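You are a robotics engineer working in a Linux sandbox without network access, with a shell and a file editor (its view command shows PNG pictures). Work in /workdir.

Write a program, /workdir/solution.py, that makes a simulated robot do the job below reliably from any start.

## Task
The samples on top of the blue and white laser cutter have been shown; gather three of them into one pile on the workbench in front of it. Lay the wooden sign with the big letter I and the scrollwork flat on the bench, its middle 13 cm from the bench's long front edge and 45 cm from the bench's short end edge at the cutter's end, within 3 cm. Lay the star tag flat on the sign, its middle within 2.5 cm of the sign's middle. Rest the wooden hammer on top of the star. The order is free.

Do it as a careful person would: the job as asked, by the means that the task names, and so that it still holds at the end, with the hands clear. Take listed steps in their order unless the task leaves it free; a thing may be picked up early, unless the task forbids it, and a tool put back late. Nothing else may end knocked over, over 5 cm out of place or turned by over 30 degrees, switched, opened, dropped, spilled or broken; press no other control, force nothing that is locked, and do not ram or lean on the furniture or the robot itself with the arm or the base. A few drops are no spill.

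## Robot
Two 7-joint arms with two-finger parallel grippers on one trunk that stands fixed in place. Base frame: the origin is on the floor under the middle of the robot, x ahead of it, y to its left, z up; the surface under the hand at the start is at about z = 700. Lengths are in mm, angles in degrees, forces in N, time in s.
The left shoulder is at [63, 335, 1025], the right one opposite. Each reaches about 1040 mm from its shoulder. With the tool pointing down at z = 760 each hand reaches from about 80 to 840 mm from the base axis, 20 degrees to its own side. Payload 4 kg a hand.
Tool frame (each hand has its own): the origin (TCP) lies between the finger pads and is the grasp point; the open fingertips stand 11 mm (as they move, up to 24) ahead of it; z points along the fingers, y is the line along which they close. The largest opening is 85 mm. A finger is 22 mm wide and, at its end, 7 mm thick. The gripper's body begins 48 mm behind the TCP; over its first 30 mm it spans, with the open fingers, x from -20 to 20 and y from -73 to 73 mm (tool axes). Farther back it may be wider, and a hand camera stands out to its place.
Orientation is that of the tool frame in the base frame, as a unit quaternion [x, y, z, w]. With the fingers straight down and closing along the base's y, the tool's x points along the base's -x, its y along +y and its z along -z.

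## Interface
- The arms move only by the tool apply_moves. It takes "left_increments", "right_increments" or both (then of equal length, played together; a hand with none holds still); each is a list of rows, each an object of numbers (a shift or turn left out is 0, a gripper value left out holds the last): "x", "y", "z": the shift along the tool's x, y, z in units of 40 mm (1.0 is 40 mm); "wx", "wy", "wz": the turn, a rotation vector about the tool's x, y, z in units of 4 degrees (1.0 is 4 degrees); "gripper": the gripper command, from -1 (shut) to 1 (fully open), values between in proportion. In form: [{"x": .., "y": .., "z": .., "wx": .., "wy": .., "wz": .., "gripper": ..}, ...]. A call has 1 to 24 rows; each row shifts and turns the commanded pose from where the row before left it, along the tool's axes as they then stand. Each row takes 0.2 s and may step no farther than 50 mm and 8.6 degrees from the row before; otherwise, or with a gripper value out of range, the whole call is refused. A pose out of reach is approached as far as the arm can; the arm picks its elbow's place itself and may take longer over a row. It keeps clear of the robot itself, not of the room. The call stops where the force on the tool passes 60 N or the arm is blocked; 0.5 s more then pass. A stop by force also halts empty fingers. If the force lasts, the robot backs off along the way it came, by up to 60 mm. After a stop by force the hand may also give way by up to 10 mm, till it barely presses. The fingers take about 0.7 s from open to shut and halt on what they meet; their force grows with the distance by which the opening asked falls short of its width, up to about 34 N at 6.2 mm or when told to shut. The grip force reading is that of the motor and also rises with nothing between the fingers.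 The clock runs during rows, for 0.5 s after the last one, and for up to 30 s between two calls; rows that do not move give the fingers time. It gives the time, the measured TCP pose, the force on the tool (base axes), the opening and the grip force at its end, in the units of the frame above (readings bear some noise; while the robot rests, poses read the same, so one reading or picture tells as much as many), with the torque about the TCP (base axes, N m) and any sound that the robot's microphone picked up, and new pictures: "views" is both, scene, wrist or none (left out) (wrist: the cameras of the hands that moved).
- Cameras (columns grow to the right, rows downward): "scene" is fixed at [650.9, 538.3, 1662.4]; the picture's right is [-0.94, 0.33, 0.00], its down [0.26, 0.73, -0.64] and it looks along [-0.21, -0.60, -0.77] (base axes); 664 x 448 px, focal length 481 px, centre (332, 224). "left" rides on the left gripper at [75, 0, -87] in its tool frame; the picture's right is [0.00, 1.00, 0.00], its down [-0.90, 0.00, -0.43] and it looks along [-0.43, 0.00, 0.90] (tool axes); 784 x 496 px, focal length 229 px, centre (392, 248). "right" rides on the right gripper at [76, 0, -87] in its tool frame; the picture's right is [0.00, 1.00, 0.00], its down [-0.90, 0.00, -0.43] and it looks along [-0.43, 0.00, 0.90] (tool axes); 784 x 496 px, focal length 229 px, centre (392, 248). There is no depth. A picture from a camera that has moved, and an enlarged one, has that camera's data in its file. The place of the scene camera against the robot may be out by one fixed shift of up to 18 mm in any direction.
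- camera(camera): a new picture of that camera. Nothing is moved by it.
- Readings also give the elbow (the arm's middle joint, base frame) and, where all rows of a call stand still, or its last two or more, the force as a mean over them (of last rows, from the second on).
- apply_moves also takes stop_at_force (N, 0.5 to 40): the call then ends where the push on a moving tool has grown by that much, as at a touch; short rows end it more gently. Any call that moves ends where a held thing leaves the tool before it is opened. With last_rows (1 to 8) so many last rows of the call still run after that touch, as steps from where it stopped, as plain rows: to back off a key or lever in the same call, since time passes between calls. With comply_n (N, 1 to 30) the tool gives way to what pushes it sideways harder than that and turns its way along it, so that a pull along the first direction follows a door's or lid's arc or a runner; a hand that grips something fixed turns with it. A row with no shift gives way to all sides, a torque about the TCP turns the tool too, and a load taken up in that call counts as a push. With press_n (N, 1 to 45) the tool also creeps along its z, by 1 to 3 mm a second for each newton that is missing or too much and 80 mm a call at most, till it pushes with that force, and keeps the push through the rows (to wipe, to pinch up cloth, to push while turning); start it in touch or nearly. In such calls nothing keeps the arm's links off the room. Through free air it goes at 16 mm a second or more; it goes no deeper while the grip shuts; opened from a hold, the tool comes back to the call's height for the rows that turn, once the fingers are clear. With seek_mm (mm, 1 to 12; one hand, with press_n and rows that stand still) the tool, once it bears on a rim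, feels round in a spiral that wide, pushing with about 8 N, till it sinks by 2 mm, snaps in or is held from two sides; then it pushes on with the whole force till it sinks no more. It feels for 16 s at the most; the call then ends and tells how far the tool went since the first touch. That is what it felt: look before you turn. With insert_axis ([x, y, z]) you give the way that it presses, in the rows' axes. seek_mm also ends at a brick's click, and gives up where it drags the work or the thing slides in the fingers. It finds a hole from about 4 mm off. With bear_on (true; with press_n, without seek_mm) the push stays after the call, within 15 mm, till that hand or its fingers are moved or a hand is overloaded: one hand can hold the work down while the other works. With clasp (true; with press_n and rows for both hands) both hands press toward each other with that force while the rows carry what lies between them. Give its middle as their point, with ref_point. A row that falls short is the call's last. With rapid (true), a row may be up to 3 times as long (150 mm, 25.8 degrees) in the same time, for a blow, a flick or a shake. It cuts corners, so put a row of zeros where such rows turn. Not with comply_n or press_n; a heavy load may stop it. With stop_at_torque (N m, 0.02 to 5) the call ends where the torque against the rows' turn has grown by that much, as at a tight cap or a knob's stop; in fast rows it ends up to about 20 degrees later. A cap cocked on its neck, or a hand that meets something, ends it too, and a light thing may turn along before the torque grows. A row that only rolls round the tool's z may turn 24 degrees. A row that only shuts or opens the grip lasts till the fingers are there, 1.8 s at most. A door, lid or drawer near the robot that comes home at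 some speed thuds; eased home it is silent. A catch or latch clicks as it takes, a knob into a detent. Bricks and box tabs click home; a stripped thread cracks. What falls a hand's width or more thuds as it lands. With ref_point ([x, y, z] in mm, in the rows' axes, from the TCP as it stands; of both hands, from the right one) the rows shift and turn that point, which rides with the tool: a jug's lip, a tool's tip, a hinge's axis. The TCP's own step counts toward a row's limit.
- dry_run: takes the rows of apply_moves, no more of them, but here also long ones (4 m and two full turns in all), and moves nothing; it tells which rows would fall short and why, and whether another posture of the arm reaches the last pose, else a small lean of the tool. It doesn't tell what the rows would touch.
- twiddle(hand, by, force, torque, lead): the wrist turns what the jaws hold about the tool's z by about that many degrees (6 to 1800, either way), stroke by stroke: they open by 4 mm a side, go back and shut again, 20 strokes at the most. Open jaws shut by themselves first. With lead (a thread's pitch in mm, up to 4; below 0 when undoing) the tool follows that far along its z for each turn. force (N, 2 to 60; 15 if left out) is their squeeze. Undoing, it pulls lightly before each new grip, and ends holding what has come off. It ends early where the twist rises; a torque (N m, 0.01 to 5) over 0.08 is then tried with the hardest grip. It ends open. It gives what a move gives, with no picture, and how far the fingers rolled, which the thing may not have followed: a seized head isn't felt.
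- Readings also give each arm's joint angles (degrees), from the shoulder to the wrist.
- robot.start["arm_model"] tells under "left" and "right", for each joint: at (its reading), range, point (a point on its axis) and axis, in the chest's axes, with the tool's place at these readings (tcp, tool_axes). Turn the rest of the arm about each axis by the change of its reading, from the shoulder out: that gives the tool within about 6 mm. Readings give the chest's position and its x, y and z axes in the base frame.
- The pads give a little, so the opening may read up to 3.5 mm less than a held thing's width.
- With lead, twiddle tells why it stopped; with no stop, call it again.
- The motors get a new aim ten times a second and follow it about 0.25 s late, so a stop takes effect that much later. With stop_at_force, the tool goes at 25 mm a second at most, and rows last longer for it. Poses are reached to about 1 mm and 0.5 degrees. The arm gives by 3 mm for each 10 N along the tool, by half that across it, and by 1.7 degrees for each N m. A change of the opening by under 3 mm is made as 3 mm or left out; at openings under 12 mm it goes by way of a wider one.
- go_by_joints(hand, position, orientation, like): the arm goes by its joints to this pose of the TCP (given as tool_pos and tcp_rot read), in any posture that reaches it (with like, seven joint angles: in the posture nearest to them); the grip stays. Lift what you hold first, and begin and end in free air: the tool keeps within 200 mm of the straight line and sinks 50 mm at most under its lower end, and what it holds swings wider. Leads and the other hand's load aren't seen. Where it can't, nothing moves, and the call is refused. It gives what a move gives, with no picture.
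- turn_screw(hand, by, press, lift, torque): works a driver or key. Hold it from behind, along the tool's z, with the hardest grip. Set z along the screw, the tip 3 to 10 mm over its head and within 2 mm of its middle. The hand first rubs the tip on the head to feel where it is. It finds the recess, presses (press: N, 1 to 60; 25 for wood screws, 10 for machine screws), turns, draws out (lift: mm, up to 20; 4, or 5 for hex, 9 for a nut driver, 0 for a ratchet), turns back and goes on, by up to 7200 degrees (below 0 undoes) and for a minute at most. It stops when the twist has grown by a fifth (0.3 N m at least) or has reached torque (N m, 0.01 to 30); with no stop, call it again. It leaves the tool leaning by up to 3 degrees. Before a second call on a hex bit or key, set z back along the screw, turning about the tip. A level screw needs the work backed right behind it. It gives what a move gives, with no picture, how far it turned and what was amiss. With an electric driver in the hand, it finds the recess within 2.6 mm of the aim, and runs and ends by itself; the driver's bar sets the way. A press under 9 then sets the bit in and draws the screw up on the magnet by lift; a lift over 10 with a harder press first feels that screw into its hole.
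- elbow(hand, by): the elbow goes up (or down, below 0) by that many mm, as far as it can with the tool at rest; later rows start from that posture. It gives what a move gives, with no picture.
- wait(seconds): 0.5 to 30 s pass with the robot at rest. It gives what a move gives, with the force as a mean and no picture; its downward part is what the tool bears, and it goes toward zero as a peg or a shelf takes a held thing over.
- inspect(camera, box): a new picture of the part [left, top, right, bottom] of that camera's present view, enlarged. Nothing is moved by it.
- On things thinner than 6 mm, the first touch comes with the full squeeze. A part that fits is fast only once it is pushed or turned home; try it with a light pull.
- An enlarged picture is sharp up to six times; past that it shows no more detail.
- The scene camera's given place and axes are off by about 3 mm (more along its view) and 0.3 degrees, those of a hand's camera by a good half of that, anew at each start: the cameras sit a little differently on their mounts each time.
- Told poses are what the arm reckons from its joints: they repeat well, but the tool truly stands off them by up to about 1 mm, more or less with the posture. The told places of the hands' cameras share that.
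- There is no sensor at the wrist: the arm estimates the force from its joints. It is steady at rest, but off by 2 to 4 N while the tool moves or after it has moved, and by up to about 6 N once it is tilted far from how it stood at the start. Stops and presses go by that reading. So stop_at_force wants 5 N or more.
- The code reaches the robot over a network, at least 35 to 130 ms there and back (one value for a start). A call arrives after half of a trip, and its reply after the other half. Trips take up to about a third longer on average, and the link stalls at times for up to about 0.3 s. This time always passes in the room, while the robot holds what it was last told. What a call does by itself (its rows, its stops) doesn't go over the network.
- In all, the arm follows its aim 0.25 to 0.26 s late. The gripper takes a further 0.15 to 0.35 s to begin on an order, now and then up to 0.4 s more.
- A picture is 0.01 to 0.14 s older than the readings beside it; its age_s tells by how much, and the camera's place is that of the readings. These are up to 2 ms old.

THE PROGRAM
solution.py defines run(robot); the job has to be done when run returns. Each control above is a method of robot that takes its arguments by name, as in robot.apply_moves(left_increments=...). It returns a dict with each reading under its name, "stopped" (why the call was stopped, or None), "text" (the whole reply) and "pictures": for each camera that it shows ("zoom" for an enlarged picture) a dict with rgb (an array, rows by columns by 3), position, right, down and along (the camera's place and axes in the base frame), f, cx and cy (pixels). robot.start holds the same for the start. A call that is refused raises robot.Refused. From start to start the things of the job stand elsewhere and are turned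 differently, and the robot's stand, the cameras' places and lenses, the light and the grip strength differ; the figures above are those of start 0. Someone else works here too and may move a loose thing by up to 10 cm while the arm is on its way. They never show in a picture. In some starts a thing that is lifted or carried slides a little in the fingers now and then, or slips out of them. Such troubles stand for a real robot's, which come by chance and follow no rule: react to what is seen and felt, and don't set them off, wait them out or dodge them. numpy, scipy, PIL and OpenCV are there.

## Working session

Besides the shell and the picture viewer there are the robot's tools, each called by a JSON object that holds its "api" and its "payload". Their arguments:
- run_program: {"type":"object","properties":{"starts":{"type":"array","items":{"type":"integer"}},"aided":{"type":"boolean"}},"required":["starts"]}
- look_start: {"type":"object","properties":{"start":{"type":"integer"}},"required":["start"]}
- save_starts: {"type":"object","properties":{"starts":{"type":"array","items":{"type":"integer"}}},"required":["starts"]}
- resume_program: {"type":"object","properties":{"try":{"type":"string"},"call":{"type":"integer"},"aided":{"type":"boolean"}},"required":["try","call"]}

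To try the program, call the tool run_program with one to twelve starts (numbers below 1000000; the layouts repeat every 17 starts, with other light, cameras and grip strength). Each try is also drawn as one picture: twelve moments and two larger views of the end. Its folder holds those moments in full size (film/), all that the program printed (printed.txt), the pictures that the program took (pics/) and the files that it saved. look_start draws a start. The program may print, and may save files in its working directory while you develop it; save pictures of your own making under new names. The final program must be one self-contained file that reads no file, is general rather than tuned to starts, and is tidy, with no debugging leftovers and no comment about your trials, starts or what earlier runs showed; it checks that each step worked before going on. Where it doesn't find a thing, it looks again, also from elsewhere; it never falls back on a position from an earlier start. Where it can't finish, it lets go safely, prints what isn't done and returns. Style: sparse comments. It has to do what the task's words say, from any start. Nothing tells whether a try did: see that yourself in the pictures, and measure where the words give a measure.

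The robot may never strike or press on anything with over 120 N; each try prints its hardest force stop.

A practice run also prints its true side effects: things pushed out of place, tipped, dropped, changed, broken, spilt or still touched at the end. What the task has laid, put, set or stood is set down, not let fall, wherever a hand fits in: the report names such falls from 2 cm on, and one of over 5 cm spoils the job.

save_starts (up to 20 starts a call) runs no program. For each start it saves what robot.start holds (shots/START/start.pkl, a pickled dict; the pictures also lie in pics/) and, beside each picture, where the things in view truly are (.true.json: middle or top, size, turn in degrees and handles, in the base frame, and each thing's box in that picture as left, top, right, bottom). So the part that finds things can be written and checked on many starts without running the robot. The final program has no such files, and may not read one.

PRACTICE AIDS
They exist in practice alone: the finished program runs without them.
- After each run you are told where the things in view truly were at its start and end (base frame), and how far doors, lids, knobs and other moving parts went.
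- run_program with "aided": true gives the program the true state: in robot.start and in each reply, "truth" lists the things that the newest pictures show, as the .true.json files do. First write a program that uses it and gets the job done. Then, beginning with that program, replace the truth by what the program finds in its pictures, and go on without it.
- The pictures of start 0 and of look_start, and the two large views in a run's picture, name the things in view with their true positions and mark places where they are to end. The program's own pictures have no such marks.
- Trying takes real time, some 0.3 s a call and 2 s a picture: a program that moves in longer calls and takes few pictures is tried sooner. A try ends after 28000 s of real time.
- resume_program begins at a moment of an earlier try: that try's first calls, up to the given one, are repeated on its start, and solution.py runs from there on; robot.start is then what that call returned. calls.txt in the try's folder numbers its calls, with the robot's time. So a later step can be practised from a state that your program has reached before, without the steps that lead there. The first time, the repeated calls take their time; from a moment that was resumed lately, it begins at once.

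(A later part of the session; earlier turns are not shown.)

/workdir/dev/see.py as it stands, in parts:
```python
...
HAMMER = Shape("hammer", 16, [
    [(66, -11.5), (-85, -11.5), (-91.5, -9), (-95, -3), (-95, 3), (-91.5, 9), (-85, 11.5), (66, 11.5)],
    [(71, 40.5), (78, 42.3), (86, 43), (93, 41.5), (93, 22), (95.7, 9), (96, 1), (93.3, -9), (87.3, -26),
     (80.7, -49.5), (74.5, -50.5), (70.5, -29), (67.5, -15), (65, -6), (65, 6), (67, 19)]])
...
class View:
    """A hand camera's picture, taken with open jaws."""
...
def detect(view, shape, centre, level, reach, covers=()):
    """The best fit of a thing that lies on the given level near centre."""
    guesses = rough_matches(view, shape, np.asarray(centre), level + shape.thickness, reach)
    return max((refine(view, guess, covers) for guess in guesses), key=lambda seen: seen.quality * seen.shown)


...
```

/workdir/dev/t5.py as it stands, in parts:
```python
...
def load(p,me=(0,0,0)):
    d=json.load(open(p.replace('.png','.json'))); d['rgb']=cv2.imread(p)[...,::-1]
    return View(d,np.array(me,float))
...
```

View /tmp/m77.png

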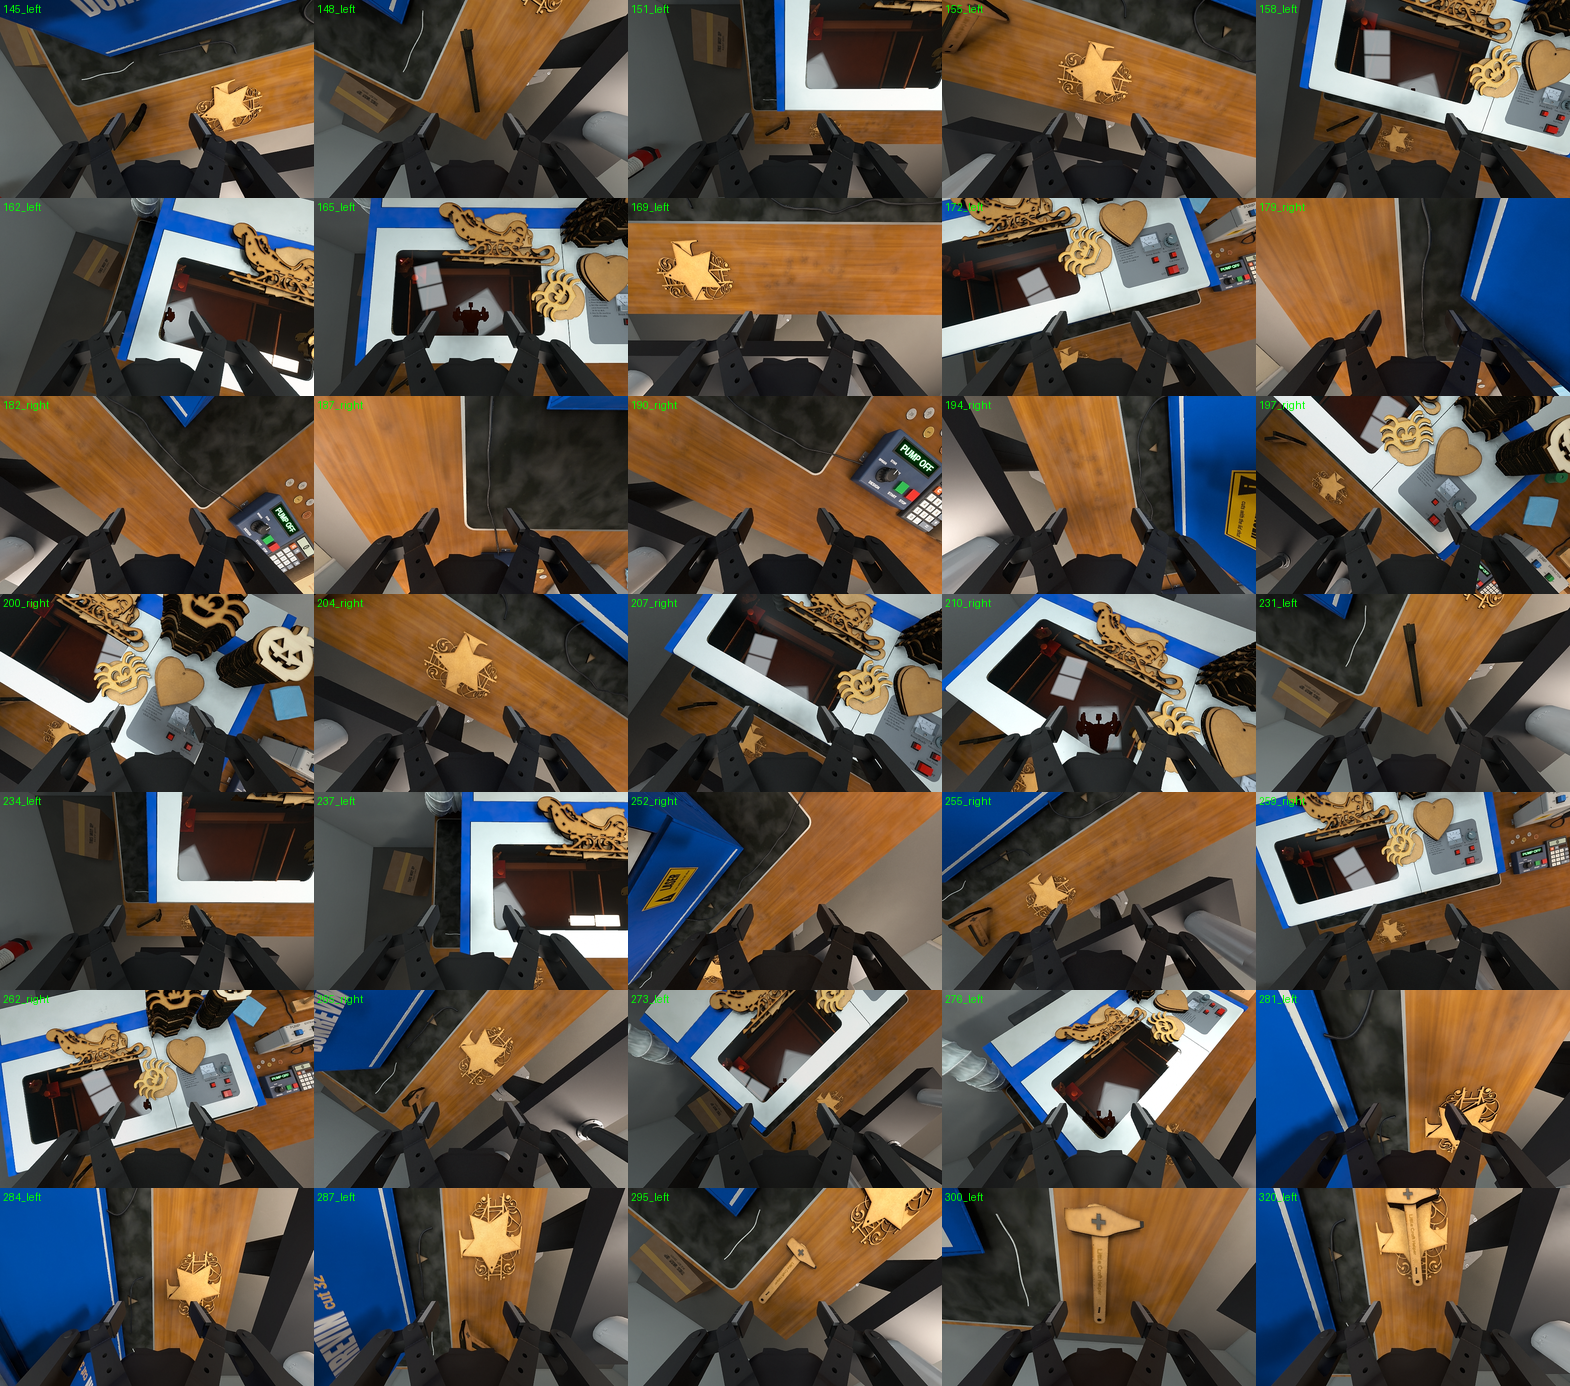

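```bash
cd /workdir; cat > dev/t14.py <<'E'
import sys, json, glob, re, numpy as np
sys.path.insert(0,'/workdir/dev'); sys.dont_write_bytecode=True
from multiprocessing import Pool
from PIL import Image
from see import *
cv2.setNumThreads(1)
def view(p):
    j=json.load(open(p[:-3]+'json')); j['rgb']=np.array(Image.open(p).convert('RGB')); return View(j)
def one(p):
    v=view(p); out=[]
    for sh in (HAMMER,):
        for level,x in ((952,800),(702,450)):
            if v.eye[2]<level+120: continue
            s=detect(v,sh,np.array([x,v.eye[1],0]),level,(220,350))
            if s.quality>.33 and s.shown>.6: out.append('%s %s q%.2f/%.2f %s'%(sh.name,s.middle.round(),s.quality,s.shown,s.colour))
    return p,out
if __name__=='__main__':
    ps=[p for p in sorted(glob.glob('runs/033_start77/pics/*t.png')) if int(p.split('/')[-1][:3])>130]
    for p,o in Pool(2).imap(one,ps):
        if o: print(p[-13:],o)
    q={}
    for f in glob.glob('runs/01[6-9]*/events.txt')+glob.glob('runs/0[23]*/events.txt'):
        for m in re.finditer(r'(search|recognise) (?:\w+: )?(\w+) \[\s*([\d.]+)\s+(-?[\d.]+)\s+([\d.]+)\s*\] yaw (-?[\d.]+) f(-?1) q ([\d.]+)/([\d.]+) T \[([\d.]+), (-?[\d.]+)',open(f).read()):
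            k,n,x,y,z,yaw,fc,qq,sh,tx,ty=m.groups()
            ok=np.hypot(float(x)-float(tx),float(y)-float(ty))<20
            q.setdefault((n,k,'bench' if float(z)<900 else 'top',bool(ok)),[]).append(float(qq))
    for k in sorted(q): print(k,len(q[k]),np.sort(q[k])[:6],np.median(q[k]))
E
python3 dev/t14.py
```

```text
/169_left.png ['hammer [ 528. -429.  718.] q0.42/0.70 [53.59961  51.953125 45.296875]']
/172_left.png ['hammer [ 541. -423.  718.] q0.43/0.75 [35.414062 33.865234 29.      ]']
179_right.png ['hammer [ 537. -383.  718.] q0.41/0.73 [45.15625 44.03125 38.0625 ]']
182_right.png ['hammer [ 535. -529.  718.] q0.43/0.84 [48.1875   45.978516 39.8042  ]']
190_right.png ['hammer [ 615. -622.  718.] q0.34/0.96 [48.848633 45.93457  38.710938]']
200_right.png ['hammer [461. 112. 718.] q0.33/0.74 [130.24365   87.01514   48.972656]']
255_right.png ['hammer [ 501. -233.  718.] q0.40/0.82 [149.03125   94.07617   43.222656]']
/276_left.png ['hammer [509. -26. 718.] q0.43/0.71 [137.61035   87.76172   42.921875]']
/284_left.png ['hammer [507. 210. 718.] q0.43/0.69 [157.01562   99.82031   41.470703]']
/287_left.png ['hammer [503. 333. 718.] q0.52/0.73 [151.        96.75195   41.601562]']
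/295_left.png ['hammer [450. 400. 718.] q0.79/1.00 [204.9375  153.13086  87.28906]']
/300_left.png ['hammer [450. 400. 718.] q0.71/1.00 [172.6543  125.6543   71.45703]']
/320_left.png ['hammer [401. 107. 718.] q0.60/0.88 [234.3125  176.58594 101.5625 ]']
('hammer', 'recognise', 'bench', True) 43 [0.59 0.61 0.61 0.62 0.62 0.63] 0.72
('hammer', 'recognise', 'top', False) 1 [0.39] 0.39
('hammer', 'recognise', 'top', True) 33 [0.52 0.58 0.58 0.58 0.6  0.6 ] 0.68
('hammer', 'search', 'bench', False) 2 [0.44 0.48] 0.45999999999999996
('hammer', 'search', 'bench', True) 5 [0.75 0.76 0.8  0.83 0.89] 0.8
('hammer', 'search', 'top', True) 71 [0.63 0.63 0.64 0.65 0.67 0.67] 0.77
('sign', 'recognise', 'bench', True) 119 [0.4  0.41 0.42 0.42 0.42 0.42] 0.77
('sign', 'recognise', 'top', True) 43 [0.5  0.55 0.56 0.58 0.59 0.59] 0.69
('sign', 'search', 'bench', True) 20 [0.44 0.49 0.5  0.5  0.51 0.51] 0.66
('sign', 'search', 'top', True) 76 [0.55 0.55 0.56 0.56 0.62 0.63] 0.78
('star', 'recognise', 'bench', True) 79 [0.68 0.68 0.69 0.7  0.7  0.71] 0.79
('star', 'recognise', 'top', True) 33 [0.54 0.55 0.55 0.57 0.57 0.57] 0.64
('star', 'search', 'bench', True) 13 [0.72 0.75 0.77 0.77 0.78 0.83] 0.84
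('star', 'search', 'top', True) 34 [0.67 0.68 0.69 0.7  0.71 0.71] 0.74
```

```bash
cd /workdir && md5sum solution.py dev/final_v3.py && wc -l solution.py && ls && ls runs | tail -20
```

```text
75a3918a00d1a0a5337fe8949e4217a5  solution.py
75a3918a00d1a0a5337fe8949e4217a5  dev/final_v3.py
1114 solution.py
dev
pics
runs
shots
solution.py
start0
view
026_start65
027_start65
028_start10
029_start46
030_start10
031_start59
032_start59
032_start69
033_start71
033_start72
033_start73
033_start74
033_start75
033_start76
033_start77
033_start78
033_start79
033_start80
033_start81
033_start82
```

```bash
cd /workdir && cat dev/see.py
```

```text
"""Pile the monogram sign, the star tag and the wooden hammer on the bench before the laser cutter.

Lengths are in mm and angles in degrees, in the robot's base frame.
"""
from collections import Counter
from contextlib import suppress
from dataclasses import dataclass, replace
from functools import cached_property
from itertools import product

import cv2
import numpy as np
from scipy import fft
from scipy.spatial.transform import Rotation

FROM_FRONT_EDGE, FROM_END_EDGE = 130.0, 450.0
NOMINAL_BENCH_Z = 700.0
CUTTER_HEIGHT = 250.0
UP = np.array([0.0, 0.0, 1.0])


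class Unfinished(Exception):
    """The job cannot be carried on."""


def heading(angle):
    return np.array([np.cos(np.radians(angle)), np.sin(np.radians(angle)), 0.0])


def azimuth(vector):
    return np.degrees(np.arctan2(vector[1], vector[0]))


def about_z(angle):
    return np.column_stack([heading(angle), heading(angle + 90), UP])


def wrap(angle, period=360):
    return (angle + period / 2) % period - period / 2


def apart(a, b):
    return float(np.hypot(a[0] - b[0], a[1] - b[1]))


def at_height(point, z):
    return np.array([point[0], point[1], z])


# ---------------------------------------------------------------- shapes

class Shape:
    """The top face of a flat thing: points on its rim with their normals, and points inside it."""

    SCALE, HALF = 4, 125

    def __init__(self, name, thickness, polygons, strokes=(), period=360, two_faced=True):
        self.name, self.thickness, self.period = name, thickness, period
        self.faces = (1, -1) if two_faced else (1,)
        mask = np.zeros((2 * self.HALF * self.SCALE,) * 2, np.uint8)
        for polygon in polygons:
            cv2.fillPoly(mask, [self.cells(np.reshape(polygon, (-1, 2)))], 1)
        off_broad = cv2.distanceTransform(1 - mask, cv2.DIST_L2, 3) / self.SCALE
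        for width, *line in strokes:
            cv2.polylines(mask, [self.cells(np.reshape(line, (-1, 2)))], False, 1,
                          round(width * self.SCALE) - 1)
        contours = cv2.findContours(mask, cv2.RETR_LIST, cv2.CHAIN_APPROX_NONE)[0]
        rim = np.vstack([c[::2 * self.SCALE, 0] for c in contours if len(c) > 10 * self.SCALE])
        slope_v, slope_u = np.gradient(cv2.GaussianBlur(mask.astype(np.float32), (0, 0), 2.5))
        normals = -np.dstack([slope_u, slope_v])[rim[:, 1], rim[:, 0]]
        normals /= np.linalg.norm(normals, axis=1, keepdims=True) + 1e-9
        core = np.argwhere(cv2.distanceTransform(mask, cv2.DIST_L2, 3) > 4 * self.SCALE)[::97, ::-1]
        self.rim, self.core = (np.pad(p / self.SCALE - self.HALF, ((0, 0), (0, 1))) for p in (rim, core))
        self.normals = np.pad(normals, ((0, 0), (0, 1)))
        self.broad = off_broad[rim[:, 1], rim[:, 0]] < 0.5
        self.gap = cv2.distanceTransform(1 - mask, cv2.DIST_L2, 3) / self.SCALE
        self.radius = np.linalg.norm(self.rim, axis=1).max()

    def cells(self, points):
        return np.round((points + self.HALF) * self.SCALE).astype(np.int32)

    def gap_to(self, points):
        cells = np.clip(self.cells(points[..., :2]), 0, len(self.gap) - 1)
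        return self.gap[cells[..., 1], cells[..., 0]]


def make_sign():
    """Origin in the sign's middle, the first axis toward the top of the I."""
    half_stem = [(6, 10.5), (57, 10.5), (63, 11), (68, 14), (71.5, 20.5), (73.3, 32.5), (77, 32.5)]
    top = [(u, 1 + v) for u, v in half_stem] + [(u, 1 - v) for u, v in half_stem[::-1]]
    foot = [(min(-u, -30), v) for u, v in top]
    bars = [[(u - 1.7, -100.5), (u + 1.7, -100.5), (u + 1.7, 100.5), (u - 1.7, 100.5)] for u in (4.1, -29.8)]
    letters = [
        (3.2, 2, 83.5, -28, 83.5), (2.4, -28, 74, 2, 71), (3, 2, 71, -27, 59), (2.3, -27, 59, 2, 46.5),
        (3.2, 2, 46.5, -28, 44.5), (2.3, -28, 35, 2, 23.5), (3.2, 2, 23.5, -28, 12), (2, -16, 30, -16, 16.5),
        (2.8, 1, -10, -2, -3, -8, 1, -13, 2, -18, 1, -24, -3, -27, -10), (2.6, -14, -23.3, -26, -23.3),
        (3.2, 2, -33.5, -28, -33.5), (2.2, 2, -42.8, -28, -42.8), (3.2, 2, -43, -27, -66),
        (2.2, 2, -66.3, -28, -66.3), (3.2, 2, -75.3, -28, -75.3), (2.2, -11.7, -76, -11.7, -88)]
    scrolls = [
        (1.7, 7, -31, 14, -24, 23.5, -21, 34.5, -21.5, 43.5, -27, 47.5, -35, 49.5, -44, 47.5, -55,
         41, -65, 31.5, -72, 21.5, -74, 12.5, -71),
        (2.3, 46, -33.5, 26.5, -48, 17.5, -57, 12, -69, 6, -80.5),
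        (2.2, 26, -48, 25.5, -40, 21.5, -34, 15.5, -32.5, 10.5, -35, 9.5, -40),
        (2.8, 35, -62.5, 28.5, -60, 21.5, -60, 15.5, -63),
        (1.4, 13.5, -69, 23.5, -66.5, 31.5, -69, 35, -76, 32.5, -82.5, 26.5, -85.5, 21, -83.5),
        (1.4, 7, -86.5, 12.5, -83.5, 18.5, -84.5, 21, -89.5),
        (1.8, 39, 11.5, 41.5, 18.5, 42.5, 25, 39.5, 34, 32.5, 41, 22.5, 45, 13.5, 44, 6, 38),
        (2.6, 21.5, 11.5, 24.5, 23.5, 33.5, 40, 39, 53, 40.5, 64, 38.5, 73, 32.5, 79.5, 24.5, 83,
         14.5, 82, 8, 75),
        (1.5, 23.5, 24, 20.5, 30, 13.5, 33, 7.5, 30),
        (2.3, 21.5, 77.5, 13.5, 73, 11.5, 65, 15.5, 58.5), (6, 17, 58, 24, 57.5),
        (8.2, 14.3, -41.8, 14.3, -41.8), (8.4, 14.6, -91.6, 14.6, -91.6), (4.8, 24.5, -78, 24.5, -78),
        (7.6, 11.4, 24.7, 11.4, 24.7), (7.6, 27.2, 68.5, 27.2, 68.5), (6.4, 12.9, 92.6, 12.9, 92.6)]
    mirrored = [(width, *(np.reshape(line, (-1, 2)) * (-1, 1) - (25.5, 0)).ravel())
                for width, *line in scrolls]
    return Shape("sign", 3, [top, foot, *bars], letters + scrolls + mirrored)


SIGN = make_sign()
STAR = Shape("star", 3, [[heading(36 * k)[:2] * (41.8 if k % 2 else 81.0) for k in range(10)]],
             period=72, two_faced=False)
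HAMMER = Shape("hammer", 16, [
    [(66, -11.5), (-85, -11.5), (-91.5, -9), (-95, -3), (-95, 3), (-91.5, 9), (-85, 11.5), (66, 11.5)],
    [(71, 40.5), (78, 42.3), (86, 43), (93, 41.5), (93, 22), (95.7, 9), (96, 1), (93.3, -9), (87.3, -26),
     (80.7, -49.5), (74.5, -50.5), (70.5, -29), (67.5, -15), (65, -6), (65, 6), (67, 19)]])
PILE = (SIGN, STAR, HAMMER)


@dataclass
class Sighting:
    """Where a thing's top face is; its axes are left-handed if it lies upside down."""
    shape: Shape
    middle: np.ndarray
    axes: np.ndarray
    quality: float = 0.0
    shown: float = 0.0
    view: "View" = None
    colour: np.ndarray = None

    @property
    def yaw(self):
        return azimuth(self.axes[:, 0])

    @property
    def base(self):
        return self.middle[2] - self.shape.thickness

    def place_of(self, local):
        return self.middle + np.asarray(local) @ self.axes.T

    def gap_to(self, points):
        return self.shape.gap_to((points - self.middle) @ self.axes)


# ---------------------------------------------------------------- pictures

# Half of the open gripper's outline in its own camera's picture, in pixels from the centre.
GRIPPER_OUTLINE = np.array([(0, 144), (58, 144), (86, 160), (96, 137), (88, 102), (68, 72), (68, 22),
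                            (108, 22), (146, 72), (156, 90), (228, 100), (400, 242), (400, 260), (0, 260)])


class View:
    """A hand camera's picture, taken with open jaws."""

    def __init__(self, picture, mount_error=(0, 0, 0)):
        self.rgb = np.asarray(picture["rgb"], np.float32)
        self.axes = np.column_stack([picture[key] for key in ("right", "down", "along")])
        self.eye = np.asarray(picture["position"], float) + self.axes @ mount_error
        self.f, self.centre = picture["f"], np.array([picture["cx"], picture["cy"]]) - 0.5
        self.clear = np.ones(self.rgb.shape[:2], np.float32)
        for side in (1, -1):
            outline = GRIPPER_OUTLINE * (side, 1) * self.f / 229 + self.centre
            cv2.fillPoly(self.clear, [outline.astype(np.int32)], 0)

    def project(self, points):
        local = (points - self.eye) @ self.axes
        return self.centre + self.f * local[..., :2] / np.maximum(local[..., 2:], 1)

    def sample(self, image, points):
        pixels = self.project(points).astype(np.float32)
        values = cv2.remap(image, pixels.reshape(len(pixels), -1, 2), None, cv2.INTER_LINEAR)
        return values.reshape(points.shape[:-1] + image.shape[2:])

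    def colours(self, points):
        return self.sample(self.rgb, points)

    def shows(self, points):
        return self.sample(self.clear, points) > 0.99


def plane_grid(low, high, z, step):
    x, y = np.meshgrid(np.arange(low[0], high[0], step), np.arange(low[1], high[1], step), indexing="ij")
    return np.dstack([x, y, np.full(x.shape, float(z))])


def wooden(colours):
    return (colours[..., 0] > 0.9 * colours[..., 1]) & (colours[..., 2] < 0.85 * colours[..., 0])


def edge_field(view, grid, step):
    """Directions of the edges near wood on a plane, as complex numbers of twice the angle and of size up to one."""
    colours = view.colours(grid)
    along_x, along_y = np.gradient(cv2.GaussianBlur(np.log(colours + 40), (0, 0), 0.7), step, axis=(0, 1))
    slope = along_x + 1j * along_y
    square, power = (slope ** 2).sum(2), (np.abs(slope) ** 2).sum(2)
    shown = cv2.erode(view.shows(grid).astype(np.uint8), np.ones((5, 5), np.uint8))
    near_wood = cv2.dilate((wooden(colours) & (colours[..., 0] > 40)).astype(np.uint8), np.ones((7, 7), np.uint8))
    field = square / (power + 0.06 ** 2) * shown * near_wood
    return cv2.GaussianBlur(field.real, (0, 0), 1.5 / step) + 1j * cv2.GaussianBlur(field.imag, (0, 0), 1.5 / step)


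def rough_matches(view, shape, centre, z, reach, count=4):
    """The likeliest poses of a shape on the plane z, within reach of centre."""
    step = 2.0
    span = np.broadcast_to(reach, 2) + shape.radius
    grid = plane_grid(centre[:2] - span, centre[:2] + span, z, step)
    size = [fft.next_fast_len(n) for n in grid.shape[:2]]
    spectrum = fft.fft2(edge_field(view, grid, step).astype(np.complex64), size)
    border = int(shape.radius / step)
    inner = np.s_[border:grid.shape[0] - border, border:grid.shape[1] - border]
    peaks = []
    for face in shape.faces:
        for yaw in range(0, shape.period, 3):
            axes = about_z(yaw) * (1, face, 1)
            cells = np.round(shape.rim @ axes.T / step).astype(int)
            kernel = np.zeros(size, np.complex64)
            np.add.at(kernel, (cells[:, 0], cells[:, 1]), (shape.normals @ axes.T @ (1, 1j, 0)) ** 2)
            score = fft.ifft2(spectrum * fft.fft2(kernel).conj()).real[inner] / len(cells)
            best = np.unravel_index(score.argmax(), score.shape)
            peaks.append(Sighting(shape, grid[inner][best], axes, float(score[best])))
    distinct = []
    for peak in sorted(peaks, key=lambda p: -p.quality):
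        if len(distinct) < count and all(
                np.abs(peak.place_of((50, 50, 0)) - other.place_of((50, 50, 0))).max() > 12 for other in distinct):
            distinct.append(peak)
    return distinct


def fit_rim(view, rim, normals, tangents, colour, slack, ranges):
    """Move a rim onto the edges where its colour ends.

    slack is how far it may be off: three shifts, three turns about its middle and an even swelling.
    Gives these seven and which points of the rim then lie on an edge.
    """
    pivot, slack = rim.mean(0), np.asarray(slack, float)

    def moved(x, offsets=0.0):
        points = rim + normals * (x[6] + offsets)
        return pivot + x[:3] + (points - pivot) @ Rotation.from_rotvec(x[3:6], degrees=True).as_matrix().T

    pixel = np.median((rim - view.eye) @ view.axes[:, 2]) / view.f
    across = (view.project(rim + tangents) - view.project(rim))[:, ::-1] * (1, -1)
    across *= pixel / np.linalg.norm(across, axis=1, keepdims=True)
    x = np.zeros(7)
    for reach in ranges:
        offsets = np.linspace(-reach, reach, 25)
        inside, outside = (
            np.linalg.norm(view.colours(moved(x, (offsets + side)[:, None, None])) - colour, axis=2)
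            for side in (-0.8 * pixel, 0.8 * pixel))
        rise = outside - inside - 0.2 * inside
        best = (rise * (1 - 0.3 * (offsets[:, None] / reach) ** 2)).argmax(0)
        on_edge = (rise.max(0) > 0.05 * np.linalg.norm(colour)) & (best > 0) & (best < len(offsets) - 1)
        edge = view.project(moved(x, offsets[best, None]))

        def misses(x):
            return ((view.project(moved(x)) - edge) * across).sum(1)

        for _ in range(3):
            miss = misses(x)
            jacobian = np.column_stack([(misses(x + 0.01 * d) - miss) / 0.01 for d in np.diag(slack)])
            weight = on_edge / (1 + (3 * miss / reach) ** 2) ** 2 * 60 / len(rim)
            weighted = jacobian.T * weight
            x = x - slack * np.linalg.solve(weighted @ jacobian + np.eye(7), weighted @ miss + x / slack)
    return x, on_edge & (np.abs(misses(x)) < 0.35 + 0.4 * pixel)


def refine(view, guess, covers=()):
    """Fit a rough pose to the picture, leaving out what the fingers and the covering things hide."""
    shape = guess.shape

    def uncovered(points):
        free = np.ones(len(points), bool)
        for cover in covers:
            free &= cover.gap_to(points) > 3 + 0.6 * cover.shape.thickness
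        return free

    rim, core = guess.place_of(shape.rim), guess.place_of(shape.core)
    free = uncovered(rim)
    shown, core = free & view.shows(rim), core[view.shows(core)]
    if shown.mean() < 0.15 or len(core) < 5:
        return replace(guess, quality=0.0)
    rim, normals, pivot = rim[shown], shape.normals[shown] @ guess.axes.T, rim[shown].mean(0)
    colour = np.median(view.colours(core), axis=0)
    x, on_edge = fit_rim(view, rim, normals, np.cross(UP, normals), colour,
                         (10, 10, 1.5, 1, 1, 5, 1), (4, 3, 2, 2, 2))
    turn = Rotation.from_rotvec(x[3:6], degrees=True).as_matrix()
    middle, core = (pivot + x[:3] + (points - pivot) @ turn.T for points in (guess.middle, core))
    face = view.colours(core)
    # Overexposure changes the tint, so then any light wood counts for the most part.
    glare = np.mean(wooden(face) & (face[:, 0] > 250)) > 0.1
    solid = np.where(like(face, colour) | ~uncovered(core), 1, 0.7 * (glare & wooden(face) & (face[:, 0] > 100))).mean()
    match = on_edge.mean()
    if np.linalg.det(guess.axes) < 0 and shape.broad[shown].sum() > 60:
        # On the back the thin strokes are scorched dark, so only the broad parts stand out.
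        match = max(match, 0.8 * on_edge[shape.broad[shown]].mean())
    return Sighting(shape, middle, turn @ guess.axes, match * solid ** 3 * wooden(colour),
                    shown.sum() / free.sum(), view, colour)


def like(colours, colour):
    """Which colours are this one, in light or in shade."""
    light = colours @ colour / (colour @ colour + 1)
    tint = np.linalg.norm(colours - light[..., None] * colour, axis=-1)
    return (light > 0.4) & (tint < 0.13 * np.linalg.norm(colours, axis=-1))


def detect(view, shape, centre, level, reach, covers=()):
    """The best fit of a thing that lies on the given level near centre."""
    guesses = rough_matches(view, shape, np.asarray(centre), level + shape.thickness, reach)
    return max((refine(view, guess, covers) for guess in guesses), key=lambda seen: seen.quality * seen.shown)


def mount_error(picture, tcp, axes):
    """How far a hand camera sits off its given place, in its own axes, judged by the open fingertips."""
    view = View(picture)
    tip = [(x, 42.6, 11.0, 0, 0, 1, 1, 0, 0) for x in np.linspace(-7, 7, 15)]
    flank = [(-11.0, 42.6, z, -1, 0, 0, 0, 0, 1) for z in np.linspace(-18, 6, 20)]
    model = np.array(tip + flank).reshape(-1, 3, 3)
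    model = np.vstack([model, model * (1, -1, 1)]) @ axes.T
    pads = np.array([(x, y, z) for x in (-3, 0, 3) for y in (-42.6, 42.6) for z in (-10, -5, 0)])
    colour = np.median(view.colours(tcp + pads @ axes.T), axis=0)
    fits = [fit_rim(view, tcp + model[:, 0] + view.axes[:, 0] * shift, model[:, 1], model[:, 2], colour,
                    (5, 5, 5, 0.01, 0.01, 0.01, 0.01), (8, 6, 4, 3, 2)) + (shift,) for shift in (0, -3, 3)]
    x, on_edge, shift = max(fits, key=lambda fit: fit[1].mean())
    return -(x[:3] @ view.axes + (shift, 0, 0)), on_edge.mean()


def surface_height(first, second, low, high, heights):
    """The height at which two views of the same flat region agree best."""
    def agreement(z):
        grid = plane_grid(low, high, z, 2.0)
        shown = first.shows(grid) & second.shows(grid)
        detail = []
        for view in (first, second):
            warmth = view.colours(grid) @ np.float32([1, 0, -1])
            detail.append((cv2.GaussianBlur(warmth, (0, 0), 1) - cv2.GaussianBlur(warmth, (0, 0), 5))[shown])
        return np.corrcoef(*detail)[0, 1]

    coarse = max(heights, key=agreement)
    return max(np.arange(coarse - 5, coarse + 5.1), key=agreement)


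def fit_line(a, b):
    """Slope, offset and share of inliers of b against a."""
    pairs = np.random.default_rng(0).integers(len(a), size=(200, 2))
    pairs = pairs[np.abs(a[pairs[:, 0]] - a[pairs[:, 1]]) > 30]
    inliers = max((np.abs(np.polyval(np.polyfit(a[pair], b[pair], 1), a) - b) < 3 for pair in pairs),
                  key=np.sum, default=np.zeros(len(a), bool))
    return (*np.polyfit(a[inliers], b[inliers], 1), inliers.mean()) if inliers.any() else (0, 0, 0)


@dataclass
class Bench:
    corner: np.ndarray
    inward: np.ndarray
    along: np.ndarray
    cutter_front: float = 0.0
    bare_depth: float = 0.0

    def point(self, depth, length):
        return self.corner + depth * self.inward + length * self.along

    def coordinates(self, points):
        return (points - self.corner) @ self.inward, (points - self.corner) @ self.along


def measure_bench(view, z):
    """The bench's front corner at the cutter's end and the cutter's place, or None if not clearly seen."""
    step, fade = 2.0, 3.5  # the wood's colour fades out this far short of its edge
    grid = plane_grid(view.eye[:2] - (300, 800), view.eye[:2] + (450, 800), z, step)
    colours, shown = cv2.GaussianBlur(view.colours(grid), (0, 0), 0.8), view.shows(grid)
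    red, green, blue = np.moveaxis(colours + 5, 2, 0)
    warmth = (red - blue) / (red + blue)
    painted = shown & (warmth < -0.45) & (blue > 1.2 * green) & (blue > 50)
    painted = cv2.morphologyEx(painted.astype(np.uint8), cv2.MORPH_OPEN, np.ones((7, 7), np.uint8))
    warm = shown & (warmth > 0.3) & (red > 45)
    if painted.sum() < 2000 or warm.sum() < 2000:
        return None

    def largest(mask):
        _, labels, stats, _ = cv2.connectedComponentsWithStats(mask.astype(np.uint8), connectivity=4)
        return labels == 1 + stats[1:, cv2.CC_STAT_AREA].argmax()

    face = grid[largest(painted)]
    before = shown & (grid[..., 0] < face[:, 0].min() - 60)
    tone = np.percentile(warmth[before & warm], 60) if (before & warm).any() else 1
    wood = before & (warmth > 0.7 * tone) & (red > 45)
    wood = cv2.morphologyEx(wood.astype(np.uint8), cv2.MORPH_OPEN, np.ones((3, 3), np.uint8))
    if wood.sum() < 2000:
        return None
    wood = largest(wood)
    columns = np.flatnonzero(wood.sum(0) > 20)
    rows = np.flatnonzero(wood.sum(1) > 100)[5:]
    if len(columns) < 100 or len(rows) < 30:
        return None
    slope, offset, share = fit_line(grid[0, columns, 1], grid[wood[:, columns].argmax(0), columns, 0] - fade)
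    corners = []
    for side in (1, -1):
        ends = (wood.shape[1] - 1 - wood[rows, ::-1].argmax(1)) if side > 0 else wood[rows].argmax(1)
        last = grid[rows, ends] + (0, side * fade, 0)
        beyond = last + (0, side * 25, 0)
        end_slope, end_offset, end_share = fit_line(last[:, 0], last[:, 1])
        within = view.shows(beyond).mean() > 0.7 and np.abs(beyond[:, 1] - view.eye[1]).max() < 800
        if within and min(share, end_share) > 0.6 and abs(slope + end_slope) < 0.06:
            y = (end_offset + end_slope * offset) / (1 - slope * end_slope)
            corners.append((np.array([slope * y + offset, y, z]), side))
    if not corners:
        return None
    corner, side = min(corners, key=lambda c: apart(c[0], face.mean(0)))
    yaw = -np.degrees(np.arctan(slope))
    bench = Bench(corner, heading(yaw), heading(yaw - 90 * side))
    depth, length = bench.coordinates(grid[wood])
    near_goal = depth[np.abs(length - FROM_END_EDGE) < 200]
    return replace(bench, cutter_front=np.percentile(bench.coordinates(face)[0], 0.5) - 25,
                   bare_depth=np.percentile(near_goal, 99.5) if len(near_goal) else 0.0)
```

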